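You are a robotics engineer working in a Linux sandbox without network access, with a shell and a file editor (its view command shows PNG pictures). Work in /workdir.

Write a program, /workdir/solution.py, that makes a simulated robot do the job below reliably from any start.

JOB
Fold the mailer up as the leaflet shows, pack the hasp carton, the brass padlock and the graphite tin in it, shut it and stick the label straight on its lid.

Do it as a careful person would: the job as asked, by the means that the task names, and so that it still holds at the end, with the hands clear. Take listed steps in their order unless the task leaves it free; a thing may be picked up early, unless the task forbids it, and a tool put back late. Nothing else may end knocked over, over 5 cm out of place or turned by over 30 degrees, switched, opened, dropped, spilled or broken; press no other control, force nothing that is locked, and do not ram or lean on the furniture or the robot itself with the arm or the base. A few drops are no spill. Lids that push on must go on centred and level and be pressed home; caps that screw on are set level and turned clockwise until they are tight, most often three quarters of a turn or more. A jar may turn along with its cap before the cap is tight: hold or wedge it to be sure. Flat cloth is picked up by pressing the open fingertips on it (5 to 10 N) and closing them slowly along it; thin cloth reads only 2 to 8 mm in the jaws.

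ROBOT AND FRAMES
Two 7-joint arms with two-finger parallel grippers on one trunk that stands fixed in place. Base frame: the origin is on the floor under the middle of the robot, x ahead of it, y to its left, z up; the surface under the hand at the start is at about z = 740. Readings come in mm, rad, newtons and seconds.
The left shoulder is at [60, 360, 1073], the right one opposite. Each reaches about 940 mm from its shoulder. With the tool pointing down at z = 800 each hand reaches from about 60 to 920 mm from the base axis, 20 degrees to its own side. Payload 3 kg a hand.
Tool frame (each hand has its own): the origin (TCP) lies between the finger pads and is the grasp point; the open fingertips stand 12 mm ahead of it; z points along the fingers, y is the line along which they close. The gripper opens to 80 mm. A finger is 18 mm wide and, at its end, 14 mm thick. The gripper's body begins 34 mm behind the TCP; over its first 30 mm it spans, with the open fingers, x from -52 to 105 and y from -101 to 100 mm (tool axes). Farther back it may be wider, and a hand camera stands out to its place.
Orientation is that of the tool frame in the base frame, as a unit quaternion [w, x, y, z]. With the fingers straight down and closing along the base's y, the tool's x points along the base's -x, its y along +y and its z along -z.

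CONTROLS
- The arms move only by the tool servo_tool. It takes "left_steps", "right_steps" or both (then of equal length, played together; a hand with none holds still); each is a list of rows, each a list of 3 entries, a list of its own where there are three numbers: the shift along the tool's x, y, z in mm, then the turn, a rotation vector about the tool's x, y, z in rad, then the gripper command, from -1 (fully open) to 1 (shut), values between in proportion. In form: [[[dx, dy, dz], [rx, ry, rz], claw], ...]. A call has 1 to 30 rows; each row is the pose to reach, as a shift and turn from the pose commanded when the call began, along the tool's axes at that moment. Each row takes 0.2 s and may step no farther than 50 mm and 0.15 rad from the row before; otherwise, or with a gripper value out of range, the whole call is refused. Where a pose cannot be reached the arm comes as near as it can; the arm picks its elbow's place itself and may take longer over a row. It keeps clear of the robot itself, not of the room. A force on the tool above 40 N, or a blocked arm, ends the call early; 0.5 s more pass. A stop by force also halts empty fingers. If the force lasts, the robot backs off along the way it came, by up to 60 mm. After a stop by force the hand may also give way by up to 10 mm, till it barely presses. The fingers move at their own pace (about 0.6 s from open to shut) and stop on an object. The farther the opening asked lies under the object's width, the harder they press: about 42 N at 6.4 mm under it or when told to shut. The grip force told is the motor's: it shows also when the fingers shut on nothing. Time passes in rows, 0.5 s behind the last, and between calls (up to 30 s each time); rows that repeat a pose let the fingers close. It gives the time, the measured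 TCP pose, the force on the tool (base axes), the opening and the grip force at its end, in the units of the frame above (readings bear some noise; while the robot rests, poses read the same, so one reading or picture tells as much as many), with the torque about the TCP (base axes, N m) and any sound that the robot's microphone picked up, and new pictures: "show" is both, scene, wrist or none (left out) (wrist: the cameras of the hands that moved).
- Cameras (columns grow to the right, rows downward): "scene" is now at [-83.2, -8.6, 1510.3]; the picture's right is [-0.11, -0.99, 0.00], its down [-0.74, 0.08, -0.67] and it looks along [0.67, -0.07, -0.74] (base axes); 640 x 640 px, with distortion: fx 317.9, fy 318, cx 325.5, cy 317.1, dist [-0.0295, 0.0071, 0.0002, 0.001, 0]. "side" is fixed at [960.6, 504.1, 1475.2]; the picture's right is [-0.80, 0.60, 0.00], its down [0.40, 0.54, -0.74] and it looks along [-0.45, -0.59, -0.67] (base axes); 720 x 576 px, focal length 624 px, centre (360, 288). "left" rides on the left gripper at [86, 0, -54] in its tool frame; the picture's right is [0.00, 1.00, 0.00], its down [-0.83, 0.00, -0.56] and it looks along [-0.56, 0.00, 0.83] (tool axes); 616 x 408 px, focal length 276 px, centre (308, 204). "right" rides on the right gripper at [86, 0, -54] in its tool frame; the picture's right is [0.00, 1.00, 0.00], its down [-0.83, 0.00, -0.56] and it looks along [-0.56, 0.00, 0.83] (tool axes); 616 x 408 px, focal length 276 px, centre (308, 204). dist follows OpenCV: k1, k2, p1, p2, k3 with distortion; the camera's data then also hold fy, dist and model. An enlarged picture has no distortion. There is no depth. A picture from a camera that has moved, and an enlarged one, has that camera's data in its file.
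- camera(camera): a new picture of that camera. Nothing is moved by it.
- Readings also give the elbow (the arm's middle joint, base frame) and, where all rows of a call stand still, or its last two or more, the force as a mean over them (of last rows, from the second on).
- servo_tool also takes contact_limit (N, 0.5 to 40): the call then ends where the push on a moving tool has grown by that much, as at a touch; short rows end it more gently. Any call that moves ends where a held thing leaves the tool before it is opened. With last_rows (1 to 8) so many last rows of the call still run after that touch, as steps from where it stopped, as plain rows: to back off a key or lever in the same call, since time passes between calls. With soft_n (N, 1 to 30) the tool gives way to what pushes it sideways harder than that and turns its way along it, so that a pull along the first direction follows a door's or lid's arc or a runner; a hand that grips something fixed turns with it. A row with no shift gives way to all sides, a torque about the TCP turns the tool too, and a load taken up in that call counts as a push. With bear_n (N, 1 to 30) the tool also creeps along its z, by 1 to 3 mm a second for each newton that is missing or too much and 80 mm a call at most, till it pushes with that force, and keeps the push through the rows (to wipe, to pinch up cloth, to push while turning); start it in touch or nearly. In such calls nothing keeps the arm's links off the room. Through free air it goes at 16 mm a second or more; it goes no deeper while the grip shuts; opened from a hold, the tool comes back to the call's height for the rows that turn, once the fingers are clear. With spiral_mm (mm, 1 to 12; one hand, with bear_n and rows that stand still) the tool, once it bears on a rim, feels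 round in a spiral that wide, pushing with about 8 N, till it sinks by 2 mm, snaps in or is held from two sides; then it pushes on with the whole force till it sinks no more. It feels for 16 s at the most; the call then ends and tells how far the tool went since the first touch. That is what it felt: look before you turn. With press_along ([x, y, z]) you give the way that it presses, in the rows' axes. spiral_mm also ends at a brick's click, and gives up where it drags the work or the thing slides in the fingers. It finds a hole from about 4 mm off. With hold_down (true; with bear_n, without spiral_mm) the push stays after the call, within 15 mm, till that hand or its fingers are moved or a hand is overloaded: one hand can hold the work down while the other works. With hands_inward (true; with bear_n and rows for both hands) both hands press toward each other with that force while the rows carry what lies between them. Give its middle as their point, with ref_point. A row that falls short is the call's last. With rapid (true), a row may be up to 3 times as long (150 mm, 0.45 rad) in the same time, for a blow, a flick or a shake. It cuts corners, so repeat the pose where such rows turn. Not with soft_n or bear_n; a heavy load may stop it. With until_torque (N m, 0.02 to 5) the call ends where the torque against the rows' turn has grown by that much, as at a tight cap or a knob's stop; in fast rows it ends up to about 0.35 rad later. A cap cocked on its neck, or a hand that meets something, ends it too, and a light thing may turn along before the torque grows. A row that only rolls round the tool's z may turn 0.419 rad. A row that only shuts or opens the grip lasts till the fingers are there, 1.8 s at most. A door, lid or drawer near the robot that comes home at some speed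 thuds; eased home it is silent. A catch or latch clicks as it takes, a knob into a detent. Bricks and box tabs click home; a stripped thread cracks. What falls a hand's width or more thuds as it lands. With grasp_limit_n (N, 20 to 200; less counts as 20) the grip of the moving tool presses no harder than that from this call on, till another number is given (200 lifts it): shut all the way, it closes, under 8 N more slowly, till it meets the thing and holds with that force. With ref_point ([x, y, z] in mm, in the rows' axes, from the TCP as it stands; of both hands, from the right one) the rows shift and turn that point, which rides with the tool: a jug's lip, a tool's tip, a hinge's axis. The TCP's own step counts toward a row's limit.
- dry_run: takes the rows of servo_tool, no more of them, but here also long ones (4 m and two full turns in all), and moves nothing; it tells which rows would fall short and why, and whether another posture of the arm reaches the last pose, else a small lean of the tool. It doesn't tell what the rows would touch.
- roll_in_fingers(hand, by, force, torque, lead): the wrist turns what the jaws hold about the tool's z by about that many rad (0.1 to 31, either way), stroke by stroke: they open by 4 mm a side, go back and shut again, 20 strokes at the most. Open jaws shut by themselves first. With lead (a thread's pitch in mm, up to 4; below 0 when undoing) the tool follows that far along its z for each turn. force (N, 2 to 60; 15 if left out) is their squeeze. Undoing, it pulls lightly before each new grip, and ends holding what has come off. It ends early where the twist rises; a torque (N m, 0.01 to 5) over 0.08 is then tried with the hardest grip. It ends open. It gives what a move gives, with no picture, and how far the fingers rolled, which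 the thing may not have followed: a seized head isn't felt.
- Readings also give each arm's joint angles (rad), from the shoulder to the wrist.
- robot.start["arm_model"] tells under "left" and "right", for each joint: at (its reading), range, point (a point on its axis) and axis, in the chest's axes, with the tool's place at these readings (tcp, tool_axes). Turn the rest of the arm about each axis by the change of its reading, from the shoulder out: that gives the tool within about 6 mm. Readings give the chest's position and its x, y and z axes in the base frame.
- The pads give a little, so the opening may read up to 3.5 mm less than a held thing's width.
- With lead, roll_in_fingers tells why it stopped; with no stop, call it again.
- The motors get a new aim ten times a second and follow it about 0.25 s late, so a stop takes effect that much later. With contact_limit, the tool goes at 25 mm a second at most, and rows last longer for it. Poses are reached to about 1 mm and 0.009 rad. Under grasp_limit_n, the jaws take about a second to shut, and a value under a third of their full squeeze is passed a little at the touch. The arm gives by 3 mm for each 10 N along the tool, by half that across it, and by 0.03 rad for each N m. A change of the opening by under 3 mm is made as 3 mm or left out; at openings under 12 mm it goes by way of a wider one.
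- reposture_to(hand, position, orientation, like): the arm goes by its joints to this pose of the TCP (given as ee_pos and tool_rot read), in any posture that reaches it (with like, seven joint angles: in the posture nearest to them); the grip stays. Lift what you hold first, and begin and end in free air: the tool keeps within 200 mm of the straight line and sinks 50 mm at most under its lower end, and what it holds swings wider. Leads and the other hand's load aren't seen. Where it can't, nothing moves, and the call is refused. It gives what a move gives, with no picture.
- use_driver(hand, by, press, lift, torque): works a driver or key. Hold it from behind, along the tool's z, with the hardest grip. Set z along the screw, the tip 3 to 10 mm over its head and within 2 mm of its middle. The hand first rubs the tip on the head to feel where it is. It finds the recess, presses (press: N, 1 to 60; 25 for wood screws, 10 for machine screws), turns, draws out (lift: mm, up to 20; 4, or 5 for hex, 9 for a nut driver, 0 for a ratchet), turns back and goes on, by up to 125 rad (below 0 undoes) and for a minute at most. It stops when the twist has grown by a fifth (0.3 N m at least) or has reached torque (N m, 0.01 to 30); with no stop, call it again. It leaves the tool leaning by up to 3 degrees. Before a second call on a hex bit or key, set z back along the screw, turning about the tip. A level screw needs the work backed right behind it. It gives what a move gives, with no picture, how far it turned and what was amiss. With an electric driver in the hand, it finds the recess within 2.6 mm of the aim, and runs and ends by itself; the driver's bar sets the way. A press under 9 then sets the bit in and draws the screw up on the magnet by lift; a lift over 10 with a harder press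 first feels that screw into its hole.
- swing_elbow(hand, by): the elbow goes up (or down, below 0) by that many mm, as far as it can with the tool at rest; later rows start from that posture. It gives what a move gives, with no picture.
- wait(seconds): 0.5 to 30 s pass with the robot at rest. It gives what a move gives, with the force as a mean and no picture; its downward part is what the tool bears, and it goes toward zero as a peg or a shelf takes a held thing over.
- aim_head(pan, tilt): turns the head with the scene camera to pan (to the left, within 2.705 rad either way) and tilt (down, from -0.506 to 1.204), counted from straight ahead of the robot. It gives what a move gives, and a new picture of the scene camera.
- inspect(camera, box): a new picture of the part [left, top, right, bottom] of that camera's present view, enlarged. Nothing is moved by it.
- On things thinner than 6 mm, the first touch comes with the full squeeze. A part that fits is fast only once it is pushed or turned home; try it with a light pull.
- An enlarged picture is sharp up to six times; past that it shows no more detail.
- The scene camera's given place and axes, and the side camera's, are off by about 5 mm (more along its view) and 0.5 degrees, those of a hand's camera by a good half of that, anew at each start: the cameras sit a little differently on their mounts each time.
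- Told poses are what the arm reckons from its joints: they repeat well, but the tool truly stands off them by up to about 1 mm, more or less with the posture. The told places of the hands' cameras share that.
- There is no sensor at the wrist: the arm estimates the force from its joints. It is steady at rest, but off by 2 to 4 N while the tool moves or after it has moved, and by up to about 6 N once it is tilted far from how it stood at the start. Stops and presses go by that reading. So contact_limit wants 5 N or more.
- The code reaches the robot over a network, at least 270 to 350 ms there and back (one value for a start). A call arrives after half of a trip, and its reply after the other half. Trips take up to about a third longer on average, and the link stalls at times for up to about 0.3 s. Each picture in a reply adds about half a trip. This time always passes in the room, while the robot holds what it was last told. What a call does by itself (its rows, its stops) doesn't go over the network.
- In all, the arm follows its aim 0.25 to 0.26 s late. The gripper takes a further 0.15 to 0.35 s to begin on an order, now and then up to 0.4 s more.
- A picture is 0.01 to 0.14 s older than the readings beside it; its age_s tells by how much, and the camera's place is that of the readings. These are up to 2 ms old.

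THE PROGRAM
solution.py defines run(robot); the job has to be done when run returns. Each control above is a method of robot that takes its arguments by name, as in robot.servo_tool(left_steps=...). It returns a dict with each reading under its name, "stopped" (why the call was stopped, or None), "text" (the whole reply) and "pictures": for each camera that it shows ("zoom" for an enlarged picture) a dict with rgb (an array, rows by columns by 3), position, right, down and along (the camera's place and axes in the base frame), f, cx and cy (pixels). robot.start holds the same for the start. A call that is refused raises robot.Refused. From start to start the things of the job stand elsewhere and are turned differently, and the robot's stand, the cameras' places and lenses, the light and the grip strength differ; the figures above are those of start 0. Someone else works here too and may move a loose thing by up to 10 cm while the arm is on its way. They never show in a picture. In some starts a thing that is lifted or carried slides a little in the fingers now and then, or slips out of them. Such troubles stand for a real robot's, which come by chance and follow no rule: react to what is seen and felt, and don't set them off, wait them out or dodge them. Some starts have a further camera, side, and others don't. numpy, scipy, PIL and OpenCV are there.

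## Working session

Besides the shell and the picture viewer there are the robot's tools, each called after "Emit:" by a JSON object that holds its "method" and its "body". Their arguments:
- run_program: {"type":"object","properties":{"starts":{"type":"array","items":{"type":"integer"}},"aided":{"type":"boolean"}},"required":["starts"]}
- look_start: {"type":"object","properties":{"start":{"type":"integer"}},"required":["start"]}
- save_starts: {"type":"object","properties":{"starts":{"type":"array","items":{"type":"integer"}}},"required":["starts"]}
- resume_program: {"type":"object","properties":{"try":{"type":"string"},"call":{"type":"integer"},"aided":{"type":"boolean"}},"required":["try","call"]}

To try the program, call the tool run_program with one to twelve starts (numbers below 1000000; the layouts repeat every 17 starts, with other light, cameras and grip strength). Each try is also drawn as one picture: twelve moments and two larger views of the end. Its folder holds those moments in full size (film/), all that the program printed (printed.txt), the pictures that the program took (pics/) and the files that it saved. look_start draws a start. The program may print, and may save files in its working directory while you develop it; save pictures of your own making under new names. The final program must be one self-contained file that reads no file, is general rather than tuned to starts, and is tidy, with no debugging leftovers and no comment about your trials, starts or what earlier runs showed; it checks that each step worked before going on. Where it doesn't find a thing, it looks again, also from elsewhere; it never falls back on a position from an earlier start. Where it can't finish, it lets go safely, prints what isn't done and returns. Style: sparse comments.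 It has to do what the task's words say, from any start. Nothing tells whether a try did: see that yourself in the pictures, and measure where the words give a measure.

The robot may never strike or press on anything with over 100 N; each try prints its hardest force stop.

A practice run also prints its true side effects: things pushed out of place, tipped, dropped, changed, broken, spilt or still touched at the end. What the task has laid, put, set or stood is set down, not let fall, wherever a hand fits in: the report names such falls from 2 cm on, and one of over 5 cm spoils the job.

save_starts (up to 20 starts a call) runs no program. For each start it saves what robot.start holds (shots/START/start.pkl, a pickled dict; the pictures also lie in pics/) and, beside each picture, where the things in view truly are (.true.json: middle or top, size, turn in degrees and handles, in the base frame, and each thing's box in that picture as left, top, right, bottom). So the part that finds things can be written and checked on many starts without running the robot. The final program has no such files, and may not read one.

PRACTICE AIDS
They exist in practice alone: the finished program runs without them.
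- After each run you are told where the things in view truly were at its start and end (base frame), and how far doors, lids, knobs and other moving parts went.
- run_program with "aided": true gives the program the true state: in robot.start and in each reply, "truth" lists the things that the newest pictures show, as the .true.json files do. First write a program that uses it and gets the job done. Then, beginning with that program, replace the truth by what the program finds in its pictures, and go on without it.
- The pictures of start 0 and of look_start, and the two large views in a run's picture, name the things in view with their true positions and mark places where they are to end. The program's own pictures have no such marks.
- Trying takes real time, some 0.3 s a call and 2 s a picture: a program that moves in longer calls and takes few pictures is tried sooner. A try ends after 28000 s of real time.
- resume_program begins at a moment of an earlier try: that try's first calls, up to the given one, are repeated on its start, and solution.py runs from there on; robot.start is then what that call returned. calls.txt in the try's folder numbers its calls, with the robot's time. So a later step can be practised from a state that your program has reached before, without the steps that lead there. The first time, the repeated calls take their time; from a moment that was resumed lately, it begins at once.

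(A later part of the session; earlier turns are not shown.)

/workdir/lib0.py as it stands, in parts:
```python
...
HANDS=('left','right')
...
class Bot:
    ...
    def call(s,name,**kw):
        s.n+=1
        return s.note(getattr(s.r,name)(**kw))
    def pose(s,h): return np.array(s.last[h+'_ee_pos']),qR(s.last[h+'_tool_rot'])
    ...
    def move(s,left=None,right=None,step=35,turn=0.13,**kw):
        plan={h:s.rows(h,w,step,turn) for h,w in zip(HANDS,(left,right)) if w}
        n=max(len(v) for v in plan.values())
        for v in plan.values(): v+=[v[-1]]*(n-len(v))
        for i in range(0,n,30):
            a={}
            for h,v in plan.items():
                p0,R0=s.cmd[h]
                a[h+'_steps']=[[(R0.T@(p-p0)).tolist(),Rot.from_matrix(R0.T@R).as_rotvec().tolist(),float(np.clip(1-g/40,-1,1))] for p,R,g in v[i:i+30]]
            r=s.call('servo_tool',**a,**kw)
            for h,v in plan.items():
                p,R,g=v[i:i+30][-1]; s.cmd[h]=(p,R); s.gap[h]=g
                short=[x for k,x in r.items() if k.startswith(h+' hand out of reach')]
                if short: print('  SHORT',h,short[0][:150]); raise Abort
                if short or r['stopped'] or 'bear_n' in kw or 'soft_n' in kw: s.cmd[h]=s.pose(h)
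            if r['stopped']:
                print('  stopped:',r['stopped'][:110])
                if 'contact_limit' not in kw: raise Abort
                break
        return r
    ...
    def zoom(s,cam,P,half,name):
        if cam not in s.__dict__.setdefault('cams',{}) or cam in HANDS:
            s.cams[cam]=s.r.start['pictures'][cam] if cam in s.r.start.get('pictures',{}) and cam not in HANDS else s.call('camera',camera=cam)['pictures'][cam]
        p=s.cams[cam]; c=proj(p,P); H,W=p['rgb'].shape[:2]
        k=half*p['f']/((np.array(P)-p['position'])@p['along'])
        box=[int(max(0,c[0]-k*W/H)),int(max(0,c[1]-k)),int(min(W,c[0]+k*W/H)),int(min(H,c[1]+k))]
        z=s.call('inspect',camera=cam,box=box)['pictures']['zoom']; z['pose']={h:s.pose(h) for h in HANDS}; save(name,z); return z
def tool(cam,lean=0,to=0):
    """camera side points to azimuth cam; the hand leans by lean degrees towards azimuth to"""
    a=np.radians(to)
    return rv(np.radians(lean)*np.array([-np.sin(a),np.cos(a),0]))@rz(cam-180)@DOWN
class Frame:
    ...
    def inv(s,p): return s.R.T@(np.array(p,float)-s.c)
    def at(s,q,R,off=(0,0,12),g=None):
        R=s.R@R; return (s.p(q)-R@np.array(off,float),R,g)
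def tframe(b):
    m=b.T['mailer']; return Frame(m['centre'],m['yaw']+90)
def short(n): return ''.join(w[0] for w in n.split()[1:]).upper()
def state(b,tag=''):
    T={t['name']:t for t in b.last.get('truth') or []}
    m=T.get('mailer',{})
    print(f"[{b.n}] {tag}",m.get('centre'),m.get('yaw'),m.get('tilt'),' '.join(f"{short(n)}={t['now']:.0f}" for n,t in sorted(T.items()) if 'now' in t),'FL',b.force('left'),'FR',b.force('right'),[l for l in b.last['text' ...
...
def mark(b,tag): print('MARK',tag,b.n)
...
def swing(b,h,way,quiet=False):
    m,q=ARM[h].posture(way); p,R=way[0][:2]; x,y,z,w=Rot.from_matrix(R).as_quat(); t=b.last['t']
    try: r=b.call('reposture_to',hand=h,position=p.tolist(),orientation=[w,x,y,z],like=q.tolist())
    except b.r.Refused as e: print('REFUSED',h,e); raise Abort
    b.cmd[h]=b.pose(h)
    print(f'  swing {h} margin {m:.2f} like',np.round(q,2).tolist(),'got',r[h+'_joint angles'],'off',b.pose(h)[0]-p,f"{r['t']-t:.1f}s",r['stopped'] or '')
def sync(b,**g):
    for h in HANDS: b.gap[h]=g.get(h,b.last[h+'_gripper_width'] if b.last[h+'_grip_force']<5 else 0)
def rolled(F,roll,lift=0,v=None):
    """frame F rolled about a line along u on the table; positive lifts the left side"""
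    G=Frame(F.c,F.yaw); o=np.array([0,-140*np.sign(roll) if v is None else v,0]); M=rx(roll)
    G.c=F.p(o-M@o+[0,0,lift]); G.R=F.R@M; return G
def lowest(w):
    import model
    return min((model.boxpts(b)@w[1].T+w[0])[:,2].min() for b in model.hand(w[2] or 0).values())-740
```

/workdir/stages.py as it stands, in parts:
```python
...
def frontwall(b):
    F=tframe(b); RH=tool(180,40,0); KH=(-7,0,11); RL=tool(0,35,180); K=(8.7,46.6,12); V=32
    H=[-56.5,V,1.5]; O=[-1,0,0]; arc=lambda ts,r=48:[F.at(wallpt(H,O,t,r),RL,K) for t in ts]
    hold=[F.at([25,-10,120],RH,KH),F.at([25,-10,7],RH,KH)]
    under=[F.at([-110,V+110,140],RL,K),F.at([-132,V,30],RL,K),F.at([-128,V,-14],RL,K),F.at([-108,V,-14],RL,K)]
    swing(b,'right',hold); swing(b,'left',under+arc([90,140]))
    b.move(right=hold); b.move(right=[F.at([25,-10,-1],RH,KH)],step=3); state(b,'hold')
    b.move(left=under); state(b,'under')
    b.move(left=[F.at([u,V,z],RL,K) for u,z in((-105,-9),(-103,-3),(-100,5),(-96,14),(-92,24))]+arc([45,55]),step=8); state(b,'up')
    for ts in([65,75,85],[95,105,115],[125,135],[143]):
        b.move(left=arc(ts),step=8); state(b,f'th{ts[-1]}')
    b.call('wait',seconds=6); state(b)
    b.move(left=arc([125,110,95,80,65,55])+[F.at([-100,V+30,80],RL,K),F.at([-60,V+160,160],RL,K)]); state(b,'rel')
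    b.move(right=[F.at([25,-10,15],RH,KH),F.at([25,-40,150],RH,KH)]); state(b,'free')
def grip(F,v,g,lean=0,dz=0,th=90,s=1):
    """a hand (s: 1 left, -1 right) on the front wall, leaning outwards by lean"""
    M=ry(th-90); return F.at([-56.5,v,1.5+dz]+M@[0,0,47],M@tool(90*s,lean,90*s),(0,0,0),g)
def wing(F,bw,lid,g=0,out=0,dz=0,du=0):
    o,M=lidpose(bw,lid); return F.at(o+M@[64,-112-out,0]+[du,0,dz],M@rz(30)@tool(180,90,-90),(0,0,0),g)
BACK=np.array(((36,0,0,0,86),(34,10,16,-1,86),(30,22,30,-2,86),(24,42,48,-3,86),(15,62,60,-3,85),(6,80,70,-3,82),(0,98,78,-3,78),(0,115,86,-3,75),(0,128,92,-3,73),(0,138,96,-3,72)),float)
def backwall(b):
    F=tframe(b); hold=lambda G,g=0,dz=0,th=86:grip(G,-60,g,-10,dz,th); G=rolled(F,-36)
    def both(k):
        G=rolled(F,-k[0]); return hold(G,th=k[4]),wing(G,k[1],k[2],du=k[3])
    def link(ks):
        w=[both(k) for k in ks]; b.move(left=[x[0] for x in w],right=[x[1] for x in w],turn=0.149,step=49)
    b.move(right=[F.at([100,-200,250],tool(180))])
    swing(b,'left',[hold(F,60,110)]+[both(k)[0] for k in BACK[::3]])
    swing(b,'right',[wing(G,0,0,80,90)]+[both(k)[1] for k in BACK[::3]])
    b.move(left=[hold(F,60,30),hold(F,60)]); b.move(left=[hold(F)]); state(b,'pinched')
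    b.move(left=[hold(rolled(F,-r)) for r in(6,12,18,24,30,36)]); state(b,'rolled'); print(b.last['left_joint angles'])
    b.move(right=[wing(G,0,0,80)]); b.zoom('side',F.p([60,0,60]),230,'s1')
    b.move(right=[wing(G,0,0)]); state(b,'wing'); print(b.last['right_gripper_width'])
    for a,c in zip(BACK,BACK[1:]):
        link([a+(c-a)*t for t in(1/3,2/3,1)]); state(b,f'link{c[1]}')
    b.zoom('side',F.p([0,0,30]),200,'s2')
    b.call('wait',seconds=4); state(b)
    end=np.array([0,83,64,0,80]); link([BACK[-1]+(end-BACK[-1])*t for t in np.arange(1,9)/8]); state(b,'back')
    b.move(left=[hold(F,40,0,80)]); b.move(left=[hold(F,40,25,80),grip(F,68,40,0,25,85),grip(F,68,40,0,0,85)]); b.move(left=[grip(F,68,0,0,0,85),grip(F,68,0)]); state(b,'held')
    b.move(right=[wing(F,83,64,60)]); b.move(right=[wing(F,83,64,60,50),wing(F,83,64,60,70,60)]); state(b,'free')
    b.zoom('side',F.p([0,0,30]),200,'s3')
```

```bash
cd /workdir; cat >> stages.py <<'E'
def mir(s,cam,lu,lw):
    """tool on side s (1 left, -1 right); cam as for the right side; lean along u and outwards"""
    return tool(-s*cam,np.hypot(lu,lw),np.degrees(np.arctan2(s*lw,lu)))
def earpt(s,back,wall,th,r,h,d):
    t,a=np.radians([wall,th]); k=1 if back else -1
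    up=np.array([k*np.cos(t),0,np.sin(t)]); nr=np.array([-k*np.sin(t),0,np.cos(t)]); o=np.array([0,s,0.])
    return np.array([56.5*k,90*s,1.5])+h*up+r*(o*np.cos(a)+nr*np.sin(a))-d*(nr*np.cos(a)-o*np.sin(a))
def ears(b,F,s,bw,fw=90,peak=150):
    h='left' if s>0 else 'right'; N='L' if s>0 else 'R'
    def back(th,r=42,d=None,up=0):
        k=np.clip(th/150,0,1); d=np.interp(th,[0,40,150],[19,12,12.5]) if d is None else d
        return F.at(earpt(s,1,bw+4*k,th,r,34+up,d),mir(s,217-60*k,-2-14*k,46-27*k),(0,-s*6.6,6),0)
    def front(th,r=40,d=13,up=0): return F.at(earpt(s,0,fw,th,r,35+up,d),mir(s,140,4,8),(0,-s*46.6,6),80)
    way=[back(0,100,26,40),back(0,75,26,5),back(0,42,26)]+[back(t) for t in range(0,peak+1,15)]
    swing(b,h,way[::3]+[front(0),front(150)])
    b.move(**{h:way[:3]}); state(b,'behind')
    for i in(3,7,11): b.move(**{h:way[i:i+4]}); state(b,'back ear')
    b.call('wait',seconds=4); state(b)
    b.move(**{h:[back(135),back(120),back(105),back(90),back(80,d=16),back(80,d=20,up=35)]}); state(b,'rel')
    b.move(**{h:[front(0,40,22,50),front(0,40,22)]}); state(b,'before')
    for ts in((0,15,30,45),(60,75,90,105),(120,135,peak)): b.move(**{h:[front(t) for t in ts]}); state(b,'front ear')
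    b.call('wait',seconds=4); state(b)
    b.move(**{h:[front(135),front(120),front(105),front(90),front(80,d=16),front(80,d=20,up=45)]}); state(b,'rel')
    b.zoom('scene',F.p([0,60*s,30]),130,'e'+N)
def side(b,F,s,hv=68):
    h,o=('left','right') if s>0 else ('right','left'); N='L' if s>0 else 'R'
    def under(roll,e,r,lean=35,g=20):
        hinge=F.inv(rolled(F,roll*s).p([0,93.3*s,1.5])); t=np.radians(e)
        return F.at(hinge+r*np.array([0,s*np.cos(t),np.sin(t)]),mir(s,180,0,lean),(0,-s*(g/2+13.3),12),g)
    def tent(w,z,g,lean): return F.at([0,w*s,z],mir(s,180,0,lean),(0,s*g/2,12),g)
    hold=lambda roll:grip(rolled(F,roll*s),-s*hv,0,s=-s)
    b.move(**{h:[under(28,25,175)]}); b.move(**{o:[hold(r) for r in(7,14,21,28)]}); state(b,'rolled')
    b.move(**{h:[under(28,16,150),under(28,18,116)]}); state(b,'under')
    ks=np.array([(28,20,114),(14,38,108),(0,52,102),(0,65,90),(0,80,78),(0,97,70)],float)
    for a,c in zip(ks,ks[1:]):
        w=[a+(c-a)*t for t in(1/3,2/3,1)]
        b.move(**{h:[under(*k) for k in w],o:[hold(k[0]) for k in w]},step=49); state(b,f'e{c[1]}')
    b.zoom('scene',F.p([0,60*s,30]),130,'t0'+N)
    for i,k in enumerate(((102,49,35,35),(96,47,50,35),(95.5,42,50,20),(95.5,32,45,8),(95.5,24,30,0),(95.5,22,18,0),(95.5,22,12,0))):
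        b.move(**{h:[tent(*k)]},step=5,turn=0.06); state(b,f'tent{k}')
        if i in(2,4): b.zoom('scene',F.p([0,60*s,30]),130,f't{i}'+N)
    p,R,_=tent(95.5,22,10,0); b.move(**{h:[(p,R,0)]}); state(b,'shut'); print(b.last[h+'_gripper_width'],b.last['text'][-300:])
    b.move(**{h:[(p,R,40)]}); b.move(**{h:[(p+[0,0,90],R,40)]}); state(b,'off'); b.zoom('scene',F.p([0,60*s,30]),130,'t9'+N)
E
python3 - <<'E'
s=open('/workdir/lib0.py').read()
s=s.replace("s.cams[cam]=s.r.start['pictures'][cam] if cam in s.r.start.get('pictures',{}) and cam not in HANDS else","s.cams[cam]=s.r.start['pictures'][cam] if cam in (s.r.start.get('pictures') or {}) and cam not in HANDS else")
open('/workdir/lib0.py','w').write(s)
E
cat > solution.py <<'E'
import sys; sys.path.insert(0,'/workdir')
from stages import *
@dev
def run(b):
    sync(b); F=tframe(b); p=F.inv(b.pose('left')[0]); print(p)
    ears(b,F,-1,70); mark(b,'ears'); side(b,F,-1,p[1]); mark(b,'side')
E
```

```text
(no output)
```

Emit:
{"method": "resume_program", "body": {"try": "028_start16", "call": 27, "aided": true}}

```text
start 16: the program ran to its end; ended at 68 s after 2 calls; force stops 2, the hardest at 107 N; side effects: lo box front is still touched; lo box right dust is still touched; lo label is still touched; picture: runs/029_start16/film.png
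truly, at the start (base frame, mm): mailer middle [541.0, -78.0, 741.0], turned -81.0 degrees; hasp carton middle [680.0, 253.0, 757.0], turned -69.0 degrees; mailer inside top [545.0, -78.0, 743.0], turned -81.0 degrees; brass padlock middle [613.0, 232.0, 757.0], turned 12.0 degrees; graphite tin middle [749.0, 275.0, 757.0], turned -72.0 degrees; label middle [675.0, -374.0, 816.0], turned -122.0 degrees; mailer right back ear middle [641.0, -179.0, 741.0], turned to 0.0 degrees (shut 90.0, open 0.0); mailer right lid wing middle [725.0, -155.0, 741.0], turned to 0.0 degrees (shut 90.0, open 0.0); mailer right wall top middle [564.0, -231.0, 741.0], turned to 0.0 degrees (shut 90.0, open 0.0); mailer right outer wall middle [559.0, -199.0, 741.0], turned to -0.0 degrees (shut 90.0, open 0.0); mailer right inner wall middle [569.0, -263.0, 741.0], turned to 0.0 degrees (shut 90.0, open 0.0); mailer back wall middle [625.0, -65.0, 741.0], turned to -0.0 degrees (shut 90.0, open 0.0); label feeder middle [725.0, -405.0, 777.0], turned -122.0 degrees; order board middle [680.0, 253.0, 744.0], turned -72.0 degrees; mailer lid middle [708.0, -53.0, 741.0], turned to -0.0 degrees (shut 90.0, open 0.0); mailer right front ear middle [475.0, -204.0, 741.0], turned to -0.0 degrees (shut 90.0, open 0.0)
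truly, at the end (base frame, mm): mailer middle [515.0, -54.0, 806.0], turned -115.0 degrees; hasp carton middle [680.0, 253.0, 757.0], turned -69.0 degrees; mailer inside top [519.0, -56.0, 804.0], turned -115.0 degrees; brass padlock middle [613.0, 232.0, 757.0], turned 12.0 degrees; graphite tin middle [749.0, 275.0, 757.0], turned -72.0 degrees; label middle [674.0, -378.0, 810.0], turned -121.0 degrees; mailer right lid wing middle [599.0, -207.0, 774.0], turned to -1.9 degrees (shut 90.0, open 0.0); mailer right front ear middle [420.0, -136.0, 866.0], turned to -1.1 degrees (shut 90.0, open 0.0); mailer front wall middle [469.0, -32.0, 867.0], turned to 40.4 degrees (shut 90.0, open 0.0); mailer right back ear middle [529.0, -187.0, 757.0], turned to 0.0 degrees (shut 90.0, open 0.0); mailer lid middle [641.0, -113.0, 774.0], turned to 67.8 degrees (shut 90.0, open 0.0); mailer right outer wall middle [464.0, -165.0, 806.0], turned to 0.0 degrees (shut 90.0, open 0.0); mailer tuck flap middle [700.0, -140.0, 821.0], turned to -0.0 degrees (shut 90.0, open 0.0); mailer right wall top middle [450.0, -194.0, 806.0], turned to -0.0 degrees (shut 90.0, open 0.0); mailer back wall middle [579.0, -84.0, 756.0], turned to 5.1 degrees (shut 90.0, open 0.0); mailer right inner wall middle [437.0, -223.0, 806.0], turned to 0.0 degrees (shut 90.0, open 0.0)
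truly, parts that move: mailer right back ear turns from 90 (shut) to 0 (open) degrees: 0 at the start, 0 to 0 on the way, 0 at the end; mailer right lid wing turns from 90 (shut) to 0 (open) degrees: 0 at the start, -1.9 to 6.8 on the way, -1.9 at the end; mailer right wall top turns from 90 (shut) to 0 (open) degrees: 0 at the start, 0 to 0 on the way, -0 at the end; mailer right outer wall turns from 90 (shut) to 0 (open) degrees: -0 at the start, -0 to 0.1 on the way, 0 at the end; mailer right inner wall turns from 90 (shut) to 0 (open) degrees: 0 at the start, 0 to 0 on the way, 0 at the end; mailer back wall turns from 90 (shut) to 0 (open) degrees: -0 at the start, -0.3 to 5.9 on the way, 5.1 at the end; mailer lid turns from 90 (shut) to 0 (open) degrees: -0 at the start, -0.7 to 67.8 on the way, 67.8 at the end; mailer right front ear turns from 90 (shut) to 0 (open) degrees: -0 at the start, -1.1 to -0 on the way, -1.1 at the end
```

```bash
cd /workdir; ./lg; ./mont 3 480 'e?.png' 't??.png'
```

```text
[-59.7 -27.5 151.9]
 swing right margin 0.29 like [-1.1, 1.16, 1.06, 2.17, -0.37, 0.47, -0.61] got [-0.569, 0.967, 0.749, 1.731, 0.267, 1.014, -0.677] off [35.8 54.9 9.8] 1.9s stopped (right hand): the force on the tool passed its limit at 107 N (the
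 stopped: stopped in row 7 (right hand): the force on the tool passed its limit at 105 N (the readings are from after th
[2] ABORT [516, -53, 805] -115 37 BW=5 FW=41 L=68 RFE=-1 RLW=-2 FL [ 2.8 -2.6 -3.5] FR [-0.2 6.6 13.3] Traceback (most recent call last):
  File "/workdir/./mont", line 17, in <module>
    cv2.imwrite('tmp/a.png',np.vstack(rows))
                            ~~~~~~~~~^^^^^^
    return _nx.concatenate(arrs, 0, dtype=dtype, casting=casting)
           ~~~~~~~~~~~~~~~^^^^^^^^^^^^^^^^^^^^^^^^^^^^^^^^^^^^^^^
ValueError: need at least one array to concatenate
```

```bash
cd /workdir; tail -4 runs/028_start16/calls.txt; head -3 runs/028_start16/calls.txt
cat >> lg <<'E'
echo "total calls: $(tail -1 $d/calls.txt)"
E
```

```text
41 88.2 s servo_tool
42 89.8 s servo_tool
43 91.5 s servo_tool
44 91.8 s inspect
1 4.5 s servo_tool
2 7.4 s servo_tool
3 10.0 s servo_tool
```

Emit:
{"method": "resume_program", "body": {"try": "028_start16", "call": 43, "aided": true}}

```text
start 16: the program ran to its end; ended at 97 s after 2 calls; force stops 1, the hardest at 72 N; side effects: lo box front is still touched; picture: runs/030_start16/film.png
truly, at the start (base frame, mm): mailer middle [541.0, -78.0, 741.0], turned -81.0 degrees; hasp carton middle [680.0, 253.0, 757.0], turned -69.0 degrees; mailer inside top [545.0, -78.0, 743.0], turned -81.0 degrees; brass padlock middle [613.0, 232.0, 757.0], turned 12.0 degrees; graphite tin middle [749.0, 275.0, 757.0], turned -72.0 degrees; label middle [675.0, -374.0, 816.0], turned -122.0 degrees; mailer right back ear middle [641.0, -179.0, 741.0], turned to 0.0 degrees (shut 90.0, open 0.0); mailer right lid wing middle [725.0, -155.0, 741.0], turned to 0.0 degrees (shut 90.0, open 0.0); mailer right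 wall top middle [564.0, -231.0, 741.0], turned to 0.0 degrees (shut 90.0, open 0.0); mailer right outer wall middle [559.0, -199.0, 741.0], turned to -0.0 degrees (shut 90.0, open 0.0); mailer right inner wall middle [569.0, -263.0, 741.0], turned to 0.0 degrees (shut 90.0, open 0.0); mailer back wall middle [625.0, -65.0, 741.0], turned to -0.0 degrees (shut 90.0, open 0.0); label feeder middle [725.0, -405.0, 777.0], turned -122.0 degrees; order board middle [680.0, 253.0, 744.0], turned -72.0 degrees; mailer lid middle [708.0, -53.0, 741.0], turned to -0.0 degrees (shut 90.0, open 0.0); mailer right front ear middle [475.0, -204.0, 741.0], turned to -0.0 degrees (shut 90.0, open 0.0)
truly, at the end (base frame, mm): mailer middle [501.0, -68.0, 742.0], turned -90.0 degrees; hasp carton middle [680.0, 253.0, 757.0], turned -69.0 degrees; mailer inside top [505.0, -68.0, 743.0], turned -90.0 degrees; brass padlock middle [613.0, 232.0, 757.0], turned 12.0 degrees; graphite tin middle [749.0, 275.0, 757.0], turned -72.0 degrees; label middle [674.0, -377.0, 814.0], turned -122.0 degrees; mailer left front ear middle [444.0, 46.0, 770.0], turned to -0.6 degrees (shut 90.0, open 0.0); mailer front wall middle [444.0, -69.0, 771.0], turned to 89.7 degrees (shut 90.0, open 0.0); mailer right back ear middle [569.0, -183.0, 767.0], turned to -0.7 degrees (shut 90.0, open 0.0); mailer left outer wall middle [500.0, 54.0, 742.0], turned to 0.3 degrees (shut 90.0, open 0.0); mailer right lid wing middle [615.0, -171.0, 839.0], turned to -0.1 degrees (shut 90.0, open 0.0); mailer right inner wall middle [501.0, -255.0, 743.0], turned to 0.0 degrees (shut 90.0, open 0.0); mailer right wall top middle [501.0, -223.0, 743.0], turned to 0.0 degrees (shut 90.0, open 0.0); mailer left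 wall top middle [500.0, 86.0, 742.0], turned to 7.5 degrees (shut 90.0, open 0.0); mailer right outer wall middle [501.0, -191.0, 742.0], turned to 0.7 degrees (shut 90.0, open 0.0); mailer left back ear middle [568.0, 47.0, 767.0], turned to 0.7 degrees (shut 90.0, open 0.0)
truly, parts that move: mailer right back ear turns from 90 (shut) to 0 (open) degrees: 0 at the start, -0.7 to 0 on the way, -0.7 at the end; mailer right lid wing turns from 90 (shut) to 0 (open) degrees: 0 at the start, -1.3 to 3.8 on the way, -0.1 at the end; mailer right wall top turns from 90 (shut) to 0 (open) degrees: 0 at the start, 0 to 0 on the way, 0 at the end; mailer right outer wall turns from 90 (shut) to 0 (open) degrees: -0 at the start, -0 to 1.1 on the way, 0.7 at the end; mailer right inner wall turns from 90 (shut) to 0 (open) degrees: 0 at the start, 0 to 0 on the way, 0 at the end; mailer back wall turns from 90 (shut) to 0 (open) degrees: -0 at the start, -0 to 127.5 on the way, 67.2 at the end; mailer lid turns from 90 (shut) to 0 (open) degrees: -0 at the start, -29.7 to 18.8 on the way, -13.6 at the end; mailer right front ear turns from 90 (shut) to 0 (open) degrees: -0 at the start, -1.1 to -0 on the way, -1.1 at the end
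```

```bash
cd /workdir; ./lg; ./mont 3 480 'e?.png' 't??.png'
```

```text
[-57.3 60. 48. ]
 swing right margin 0.27 like [-1.14, 1.15, 1.07, 2.17, -0.36, 0.5, -0.65] got [-1.127, 1.134, 1.061, 2.182, -0.351, 0.476, -0.648] off [-1.9 2.6 1.6] 2.8s 
 stopped: stopped in row 4 (right hand): the force on the tool passed its limit at 72 N (the readings are from after the
[2] ABORT [501, -69, 742] -90 0 FW=90 LBE=1 LFE=-1 LWT=8 RBE=-1 ROW=1 FL [ 0. -0.7 0.9] FR [ 0.3 0.5 -0.2] 
total calls: 45 96.9 s servo_toolTraceback (most recent call last):
  File "/workdir/./mont", line 17, in <module>
    cv2.imwrite('tmp/a.png',np.vstack(rows))
                            ~~~~~~~~~^^^^^^
    return _nx.concatenate(arrs, 0, dtype=dtype, casting=casting)
           ~~~~~~~~~~~~~~~^^^^^^^^^^^^^^^^^^^^^^^^^^^^^^^^^^^^^^^
ValueError: need at least one array to concatenate
```

```bash
cd /workdir; python3 - <<'E'
s=open('/workdir/stages.py').read()
s=s.replace('''def ears(b,F,s,bw,fw=90,peak=150):
    h='left' if s>0 else 'right'; N='L' if s>0 else 'R'
''','''def ears(b,F0,s,bw,hv,fw=90,peak=150):
    h,o=('left','right') if s>0 else ('right','left'); N='L' if s>0 else 'R'; F=rolled(F0,26*s)
    b.move(**{h:[(F0.p([0,280*s,300]),None)]}); b.move(**{o:[grip(rolled(F0,r*s),-s*hv,0,s=-s) for r in(6,13,20,26)]}); state(b,'rolled')
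''')
s=s.replace("way=[back(0,100,26,40),back(0,75,26,5),back(0,42,26)]","way=[back(0,130,26,70),back(0,75,26,10),back(0,42,26)]")
s=s[:s.index('def side')]+'''def side(b,F,s,hv=68):
    h,o=('left','right') if s>0 else ('right','left'); N='L' if s>0 else 'R'
    def under(roll,e,r,lean,g=20):
        t=np.radians(e)
        return rolled(F,roll*s).at([0,s*(93.3+r*np.cos(t)),1.5+r*np.sin(t)],mir(s,180,0,lean),(0,-s*(g/2+13.3),12),g)
    def tent(w,z,g,lean): return F.at([0,w*s,z],mir(s,180,0,lean),(0,s*g/2,12),g)
    hold=lambda roll:grip(rolled(F,roll*s),-s*hv,0,s=-s)
    b.move(**{h:[under(26,40,190,40),under(26,15,170,55),under(26,-12,150,60),under(26,-9,116,60)]}); state(b,'under')
    ks=np.array([(26,-9,116,60),(24,10,112,58),(21,30,108,54),(18,50,102,48),(14,65,90,42),(8,80,78,38),(0,97,70,35)],float)
    for a,c in zip(ks,ks[1:]):
        w=[a+(c-a)*t for t in(1/3,2/3,1)]; print([int(lowest(under(*k))) for k in w])
        b.move(**{h:[under(*k) for k in w],o:[hold(k[0]) for k in w]},step=49); state(b,f'e{c[1]}')
    b.zoom('scene',F.p([0,60*s,30]),130,'t0'+N)
    for i,k in enumerate(((102,49,35,35),(96,47,50,35),(95.5,42,50,20),(95.5,32,45,8),(95.5,24,30,0),(95.5,22,18,0),(95.5,22,12,0))):
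        b.move(**{h:[tent(*k)]},step=5,turn=0.06); state(b,f'tent{k}')
        if i in(2,4): b.zoom('scene',F.p([0,60*s,30]),130,f't{i}'+N)
    p,R,_=tent(95.5,22,10,0); b.move(**{h:[(p,R,0)]}); state(b,'shut'); print(b.last[h+'_gripper_width'],b.last['text'][-300:])
    b.move(**{h:[(p,R,40)]}); b.move(**{h:[(p+[0,0,90],R,40)]}); state(b,'off'); b.zoom('scene',F.p([0,60*s,30]),130,'t9'+N)
'''
open('/workdir/stages.py','w').write(s)
E
sed -i 's/ears(b,F,-1,70)/ears(b,F,-1,70,p[1])/' solution.py
```

```text
(no output)
```

Emit:
{"method": "resume_program", "body": {"try": "028_start16", "call": 43, "aided": true}}

```text
start 16: the program ran to its end; ended at 156 s after 36 calls; force stops 0; side effects: lo box front is still touched; lo box right side is still touched; lo box right inner is still touched; picture: runs/031_start16/film.png
truly, at the start (base frame, mm): mailer middle [541.0, -78.0, 741.0], turned -81.0 degrees; hasp carton middle [680.0, 253.0, 757.0], turned -69.0 degrees; mailer inside top [545.0, -78.0, 743.0], turned -81.0 degrees; brass padlock middle [613.0, 232.0, 757.0], turned 12.0 degrees; graphite tin middle [749.0, 275.0, 757.0], turned -72.0 degrees; label middle [675.0, -374.0, 816.0], turned -122.0 degrees; mailer right back ear middle [641.0, -179.0, 741.0], turned to 0.0 degrees (shut 90.0, open 0.0); mailer right lid wing middle [725.0, -155.0, 741.0], turned to 0.0 degrees (shut 90.0, open 0.0); mailer right wall top middle [564.0, -231.0, 741.0], turned to 0.0 degrees (shut 90.0, open 0.0); mailer right outer wall middle [559.0, -199.0, 741.0], turned to -0.0 degrees (shut 90.0, open 0.0); mailer right inner wall middle [569.0, -263.0, 741.0], turned to 0.0 degrees (shut 90.0, open 0.0); mailer back wall middle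 [625.0, -65.0, 741.0], turned to -0.0 degrees (shut 90.0, open 0.0); label feeder middle [725.0, -405.0, 777.0], turned -122.0 degrees; order board middle [680.0, 253.0, 744.0], turned -72.0 degrees; mailer lid middle [708.0, -53.0, 741.0], turned to -0.0 degrees (shut 90.0, open 0.0); mailer right front ear middle [475.0, -204.0, 741.0], turned to -0.0 degrees (shut 90.0, open 0.0)
truly, at the end (base frame, mm): mailer middle [502.0, -68.0, 742.0], turned -90.0 degrees; hasp carton middle [680.0, 253.0, 757.0], turned -69.0 degrees; mailer inside top [506.0, -68.0, 743.0], turned -90.0 degrees; brass padlock middle [613.0, 232.0, 757.0], turned 12.0 degrees; label middle [675.0, -374.0, 816.0], turned -122.0 degrees; mailer right inner wall middle [502.0, -138.0, 788.0], turned to 106.9 degrees (shut 90.0, open 0.0); mailer right wall top middle [502.0, -161.0, 803.0], turned to 22.2 degrees (shut 90.0, open 0.0); mailer right outer wall middle [502.0, -162.0, 771.0], turned to 89.2 degrees (shut 90.0, open 0.0); mailer right front ear middle [471.0, -159.0, 769.0], turned to 89.5 degrees (shut 90.0, open 0.0); mailer right back ear middle [548.0, -158.0, 777.0], turned to 89.1 degrees (shut 90.0, open 0.0); mailer left front ear middle [444.0, 46.0, 769.0], turned to -0.6 degrees (shut 90.0, open 0.0); mailer front wall middle [445.0, -69.0, 770.0], turned to 90.0 degrees (shut 90.0, open 0.0); mailer left outer wall middle [501.0, 54.0, 742.0], turned to 0.6 degrees (shut 90.0, open 0.0); mailer back wall middle [570.0, -68.0, 768.0], turned to 65.4 degrees (shut 90.0, open 0.0); mailer left wall top middle [501.0, 86.0, 743.0], turned to 7.5 degrees (shut 90.0, open 0.0); mailer left back ear middle [569.0, 47.0, 767.0], turned to 1.0 degrees (shut 90.0, open 0.0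)
truly, parts that move: mailer right back ear turns from 90 (shut) to 0 (open) degrees: 0 at the start, -0.7 to 147.5 on the way, 89.1 at the end; mailer right lid wing turns from 90 (shut) to 0 (open) degrees: 0 at the start, -0.1 to 0 on the way, -0.1 at the end; mailer right wall top turns from 90 (shut) to 0 (open) degrees: 0 at the start, 0 to 59.2 on the way, 22.2 at the end; mailer right outer wall turns from 90 (shut) to 0 (open) degrees: -0 at the start, -0 to 91 on the way, 89.2 at the end; mailer right inner wall turns from 90 (shut) to 0 (open) degrees: 0 at the start, 0 to 110.3 on the way, 106.9 at the end; mailer back wall turns from 90 (shut) to 0 (open) degrees: -0 at the start, -0 to 77.1 on the way, 65.4 at the end; mailer lid turns from 90 (shut) to 0 (open) degrees: -0 at the start, -13.6 to -0 on the way, -13.6 at the end; mailer right front ear turns from 90 (shut) to 0 (open) degrees: -0 at the start, -1.1 to 147.9 on the way, 89.5 at the end
```

```bash
cd /workdir; ./lg; ./mont 3 480 'e?.png' 't??.png'
```

```text
[-57.3 60. 48. ]
[2] rolled [502, -53, 805] -90 25 BW=67 FW=90 LBE=1 LFE=-1 LIW=6 LOW=2 LWT=17 L=-14 RFE=-1 FL [-0.2 -2. 5.4] FR [ 1.2 -1.2 0.2] 
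 swing right margin 0.42 like [-0.15, 0.17, 0.33, 2.14, 0.4, 0.79, -0.76] got [-0.157, 0.171, 0.34, 2.136, 0.398, 0.791, -0.749] off [-0.3 -0.1 0.1] 2.7s 
[4] behind [502, -53, 804] -90 25 FW=90 LBE=1 LFE=-1 LOW=2 LWT=17 RBE=-1 FL [-0.3 -2.6 4.1] FR [ 0. -0.8 -0.8] 
[5] back ear [501, -53, 805] -90 25 FW=91 LFE=-1 LOW=2 LWT=17 RBE=40 RFE=-1 FL [ 0.3 -0.9 4.6] FR [ 0.9 -0.8 -0.6] 
[6] back ear [502, -52, 805] -90 25 BW=77 FW=91 LFE=-1 LOW=2 RBE=106 RFE=-1 FL [0.6 0.8 3.1] FR [ 0. -1.1 0.2] 
[7] back ear [502, -53, 804] -90 25 BW=70 FW=90 LFE=-1 LOW=2 L=-14 RBE=148 RFE=-1 FL [ 1. -0.3 2.6] FR [-0.5 -0.1 -0.2] 
[8] [502, -53, 804] -90 25 BW=69 FW=90 LFE=-1 LOW=2 L=-14 RBE=147 RFE=-1 FL [0.8 0.3 2.2] FR [-0.4 -0.4 -0.4] 
[9] rel [502, -53, 804] -90 25 FW=90 LFE=-1 LOW=2 LWT=17 RBE=85 RFE=-1 FL [0.7 0.1 2.2] FR [ 0. 0. -0.6] 
[10] before [501, -53, 803] -90 25 FW=90 LBE=1 LFE=-1 LIW=6 LOW=2 LWT=16 RFE=-1 FL [ 0.6 -0.3 4. ] FR [-2. -0.5 -0.1] 
[11] front ear [503, -52, 803] -89 25 FW=90 LBE=1 LFE=-1 LOW=2 LWT=16 RBE=85 RFE=38 FL [ 2.3 -0.3 3.9] FR [-2.2 -0.8 -1.1] 
[12] front ear [502, -52, 803] -89 25 FW=90 LBE=1 LFE=-1 LOW=2 LWT=16 RBE=85 RFE=106 FL [ 2.2 -0.5 2.9] FR [-1.1 -1.1 0. ] 
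[13] front ear [501, -53, 803] -90 24 FW=90 LBE=1 LFE=-1 LOW=2 LWT=16 RBE=85 RFE=148 FL [ 1. -0.2 2.6] FR [-1.6 -0.2 -0.6] 
[14] [501, -53, 803] -90 24 FW=90 LBE=1 LFE=-1 LOW=2 LWT=16 RBE=85 RFE=147 FL [0.8 0.1 2.6] FR [-1.4 -0.2 -1.2] 
[15] rel [501, -53, 802] -90 24 FW=90 LBE=1 LFE=-1 LOW=2 LWT=16 RBE=85 RFE=86 FL [ 1.9 -0.9 2.1] FR [-0.8 -0.3 -0.7] 
MARK ears 17
[18] under [501, -53, 802] -90 24 BW=65 FW=90 LBE=1 LFE=-1 LIW=6 LOW=2 LWT=16 FL [ 1.4 -1.3 2.7] FR [ 0.1 -0.5 0.7] 
[113, 121, 127]
[19] e10 [501, -55, 798] -90 23 FW=90 LBE=1 LFE=-1 LIW=5 LOW=2 LWT=16 RFE=86 RIW=4 ROW=10 RWT=5 FL [1.6 0. 2.9] FR [ 0.5 -0.9 -0.4] 
[132, 136, 139]
[20] e30 [501, -58, 791] -90 20 FW=90 LBE=1 LFE=-1 LOW=2 LWT=13 RBE=85 RFE=86 RIW=8 ROW=26 RWT=9 FL [1.2 2.1 0.8] FR [ 1.4 -2.2 0. ] 
[142, 144, 144]
[21] e50 [502, -60, 783] -90 17 FW=90 LBE=1 LFE=-1 LOW=2 LWT=11 RBE=85 RFE=86 RIW=7 ROW=46 RWT=8 FL [ 1.9 1.1 -2.2] FR [-0.8 -1.2 1.7] 
[138, 131, 124]
[22] e65 [502, -63, 773] -90 12 FW=89 LFE=-1 LOW=2 LWT=9 RBE=85 RFE=87 RIW=6 ROW=63 RWT=7 FL [2. 2.2 0.2] FR [-0.1 -1.5 1.2] 
[112, 100, 88]
[23] e80 [502, -65, 757] -90 6 FW=88 LFE=-1 LOW=2 LWT=8 RBE=85 RFE=88 RIW=4 ROW=80 RWT=5 FL [ 1.6 0.3 -1.8] FR [-1.2 -0.2 0.7] 
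[72, 54, 37]
[24] e97 [503, -67, 742] -89 0 FW=90 LFE=-1 LOW=1 LWT=8 RBE=93 RFE=90 RIW=9 ROW=90 RWT=23 FL [-1. 5.4 3.7] FR [ 0.2 -2.5 7.9] 
[26] tent(102, 49, 35, 35) [503, -66, 742] -89 0 FW=90 LFE=-1 LOW=1 LWT=8 RBE=101 RFE=107 RIW=8 ROW=91 RWT=55 FL [-0.9 7.5 1.8] FR [-0.2 -5.7 3.5] 
[27] tent(96, 47, 50, 35) [502, -68, 742] -89 0 BW=65 FW=90 LFE=-1 LOW=1 LWT=8 RBE=101 RFE=97 RIW=10 ROW=91 RWT=59 FL [ 1.4 1.8 -1.8] FR [-1.3 -1.8 1. ] 
[28] tent(95.5, 42, 50, 20) [502, -68, 742] -89 0 BW=65 FW=90 LFE=-1 LOW=1 LWT=8 RBE=99 RFE=94 RIW=44 ROW=91 RWT=52 FL [ 1.6 1.8 -2.3] FR [-1.4 -0.7 3.8] 
[30] tent(95.5, 32, 45, 8) [502, -68, 741] -89 0 BW=65 FW=90 LFE=-1 LOW=1 LWT=8 RBE=94 RFE=90 RIW=87 ROW=90 RWT=35 FL [-1.3 2.9 3.3] FR [-1.2 0.3 8.5] 
[31] tent(95.5, 24, 30, 0) [502, -69, 741] -90 0 BW=65 FW=90 LFE=-1 LOW=1 LWT=8 RBE=89 RFE=90 RIW=108 ROW=90 RWT=25 FL [ 1.8 -1.5 -2.6] FR [-2.8 1.6 24.8] 
[33] tent(95.5, 22, 18, 0) [502, -69, 742] -90 0 BW=65 FW=90 LFE=-1 LOW=1 LWT=8 RBE=89 RFE=90 RIW=110 ROW=90 RWT=23 FL [ 2.4 -3.8 -5.3] FR [-5.4 14.8 29.5] 
[34] tent(95.5, 22, 12, 0) [502, -71, 742] -90 0 BW=65 FW=89 LFE=-1 LOW=1 LWT=8 RBE=89 RFE=90 RIW=110 ROW=90 RWT=23 FL [ 4.3 -7.6 -5.2] FR [-6.9 16.9 28.8] 
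[35] shut [502, -72, 742] -90 0 BW=65 FW=89 LFE=-1 LOW=1 LWT=8 RBE=89 RFE=90 RIW=110 ROW=90 RWT=23 FL [ 3.7 -7.7 -4.2] FR [-6.1 19.1 27.6] 
37.3 s: [0.567, 0.408, -0.098, 2.414, 0.204, 0.304, 0.276]
right_elbow: [233.8, -259, 1329.9]
right joints allow a turn about the tool's z of: [0.524, -4.887]
chest position: [-0.5, 0.3, 1073.1]
chest axes: [[1, 0, 0.0005], [0, 1, -0.0003], [-0.0005, 0.0003, 1]]
head pan, tilt: [0.056, 0.892]
 SHORT right row 1 (row 1: the arm can't take that pose from this posture; short by 0 mm and 0.07 rad)
[36] ABORT [502, -68, 742] -90 0 BW=65 FW=90 LFE=-1 LOW=1 LWT=8 RBE=89 RFE=90 RIW=107 ROW=89 RWT=23 FL [ 1. 0.1 -0.5] FR [-2.3 0.1 4.1] 
total calls: 79 156.3 s servo_tool
```

```bash
cd /workdir
python3 - <<'E'
s=open('/workdir/stages.py').read()
s=s.replace("BACK=np.array(((36,0,0,0,86),(34,10,16,-1,86),(30,22,30,-2,86),(24,42,48,-3,86),(15,62,60,-3,85),(6,80,70,-3,82),(0,98,78,-3,78),(0,115,86,-3,75),(0,128,92,-3,73),(0,138,96,-3,72)),float)",
"BACK=np.array(((36,0,0,0,80),(34,10,16,-1,80),(30,22,30,-2,80),(24,42,48,-3,80),(15,62,60,-3,78),(6,80,70,-4,74),(1,98,78,-5,70),(0,115,86,-5,65),(0,128,92,-5,61),(0,138,96,-5,58),(0,144,98,-5,57)),float)")
s=s.replace("hold=lambda G,g=0,dz=0,th=86:","hold=lambda G,g=0,dz=0,th=80:")
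s=s.replace("b.zoom('side',F.p([0,0,30]),200,'s2')\n    b.call('wait',seconds=4)","b.call('wait',seconds=6)")
s=s.replace("b.move(right=[wing(G,0,0,80)]); b.zoom('side',F.p([60,0,60]),230,'s1')","b.move(right=[wing(G,0,0,80)])")
s=s.replace("    b.zoom('side',F.p([0,0,30]),200,'s3')\n","")
s=s.replace("end=np.array([0,83,64,0,80])","end=np.array([0,85,63,0,80])").replace("wing(F,83,64","wing(F,85,63")
s=s.replace("b.move(left=[hold(F,40,25,80),grip(F,68,40,0,25,85),grip(F,68,40,0,0,85)]); b.move(left=[grip(F,68,0,0,0,85),grip(F,68,0)]); state(b,'held')",
"state(b,'open'); b.move(left=[hold(F,40,25,80),grip(F,72,40,0,25,75),grip(F,72,40,0,0,75)]); state(b,'over'); b.move(left=[grip(F,72,0,0,0,75)]); state(b,'held')")
s=s.replace("wing(F,85,63,60,70,60)]); state(b,'free')","wing(F,85,63,60,70,60)],left=[grip(F,72,0)]); state(b,'free')")
open('/workdir/stages.py','w').write(s)
s=open('/workdir/lib0.py').read()
s=s.replace("if short: print('  SHORT',h,short[0][:150]); raise Abort","""if short:
                    print('  SHORT',h,short[0][:150])
                    if np.linalg.norm(s.pose(h)[0]-p)>12: raise Abort""")
open('/workdir/lib0.py','w').write(s)
E
cat > solution.py <<'E'
import sys; sys.path.insert(0,'/workdir')
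from stages import *
@dev
def run(b):
    sync(b); backwall(b); mark(b,'back'); F=tframe(b); p=F.inv(b.pose('left')[0]); print(p)
    ears(b,F,-1,80,p[1]); mark(b,'ears'); side(b,F,-1,p[1]); mark(b,'side')
E
```

```text
(no output)
```

Emit:
{"method": "resume_program", "body": {"try": "025_start16", "call": 16, "aided": true}}

```text
start 16: the program ran to its end; ended at 157 s after 56 calls; force stops 0; side effects: lo box front is still touched; lo box right inner is still touched; picture: runs/032_start16/film.png
truly, at the start (base frame, mm): mailer middle [541.0, -78.0, 741.0], turned -81.0 degrees; hasp carton middle [680.0, 253.0, 757.0], turned -69.0 degrees; mailer inside top [545.0, -78.0, 743.0], turned -81.0 degrees; brass padlock middle [613.0, 232.0, 757.0], turned 12.0 degrees; graphite tin middle [749.0, 275.0, 757.0], turned -72.0 degrees; label middle [675.0, -374.0, 816.0], turned -122.0 degrees; mailer right back ear middle [641.0, -179.0, 741.0], turned to 0.0 degrees (shut 90.0, open 0.0); mailer right lid wing middle [725.0, -155.0, 741.0], turned to 0.0 degrees (shut 90.0, open 0.0); mailer right wall top middle [564.0, -231.0, 741.0], turned to 0.0 degrees (shut 90.0, open 0.0); mailer right outer wall middle [559.0, -199.0, 741.0], turned to -0.0 degrees (shut 90.0, open 0.0); mailer right inner wall middle [569.0, -263.0, 741.0], turned to 0.0 degrees (shut 90.0, open 0.0); mailer back wall middle [625.0, -65.0, 741.0], turned to -0.0 degrees (shut 90.0, open 0.0); label feeder middle [725.0, -405.0, 777.0], turned -122.0 degrees; order board middle [680.0, 253.0, 744.0], turned -72.0 degrees; mailer lid middle [708.0, -53.0, 741.0], turned to -0.0 degrees (shut 90.0, open 0.0); mailer right front ear middle [475.0, -204.0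, 741.0], turned to -0.0 degrees (shut 90.0, open 0.0)
truly, at the end (base frame, mm): mailer middle [499.0, -71.0, 742.0], turned -90.0 degrees; hasp carton middle [680.0, 253.0, 757.0], turned -69.0 degrees; mailer inside top [503.0, -71.0, 743.0], turned -90.0 degrees; brass padlock middle [613.0, 232.0, 757.0], turned 12.0 degrees; label middle [675.0, -374.0, 816.0], turned -122.0 degrees; mailer right inner wall middle [499.0, -146.0, 781.0], turned to 104.0 degrees (shut 90.0, open 0.0); mailer right outer wall middle [499.0, -165.0, 771.0], turned to 88.9 degrees (shut 90.0, open 0.0); mailer right wall top middle [499.0, -163.0, 802.0], turned to 43.7 degrees (shut 90.0, open 0.0); mailer right front ear middle [467.0, -162.0, 769.0], turned to 89.4 degrees (shut 90.0, open 0.0); mailer right back ear middle [537.0, -162.0, 774.0], turned to 89.2 degrees (shut 90.0, open 0.0); mailer left front ear middle [442.0, 43.0, 769.0], turned to -0.8 degrees (shut 90.0, open 0.0); mailer front wall middle [442.0, -71.0, 770.0], turned to 89.6 degrees (shut 90.0, open 0.0); mailer left outer wall middle [499.0, 51.0, 742.0], turned to 0.7 degrees (shut 90.0, open 0.0); mailer back wall middle [562.0, -71.0, 770.0], turned to 76.4 degrees (shut 90.0, open 0.0); mailer left wall top middle [499.0, 83.0, 743.0], turned to 7.0 degrees (shut 90.0, open 0.0); mailer right lid wing middle [599.0, -175.0, 845.0], turned to -0.6 degrees (shut 90.0, open 0.0)
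truly, parts that move: mailer right back ear turns from 90 (shut) to 0 (open) degrees: 0 at the start, -5 to 148.3 on the way, 89.2 at the end; mailer right lid wing turns from 90 (shut) to 0 (open) degrees: 0 at the start, -1.1 to 3.5 on the way, -0.6 at the end; mailer right wall top turns from 90 (shut) to 0 (open) degrees: 0 at the start, 0 to 66.7 on the way, 43.7 at the end; mailer right outer wall turns from 90 (shut) to 0 (open) degrees: -0 at the start, -0 to 90.9 on the way, 88.9 at the end; mailer right inner wall turns from 90 (shut) to 0 (open) degrees: 0 at the start, 0 to 104 on the way, 104 at the end; mailer back wall turns from 90 (shut) to 0 (open) degrees: -0 at the start, -0.3 to 138 on the way, 76.4 at the end; mailer lid turns from 90 (shut) to 0 (open) degrees: -0 at the start, -36.9 to 19.9 on the way, -18.6 at the end; mailer right front ear turns from 90 (shut) to 0 (open) degrees: -0 at the start, -1.1 to 148.3 on the way, 89.4 at the end
```

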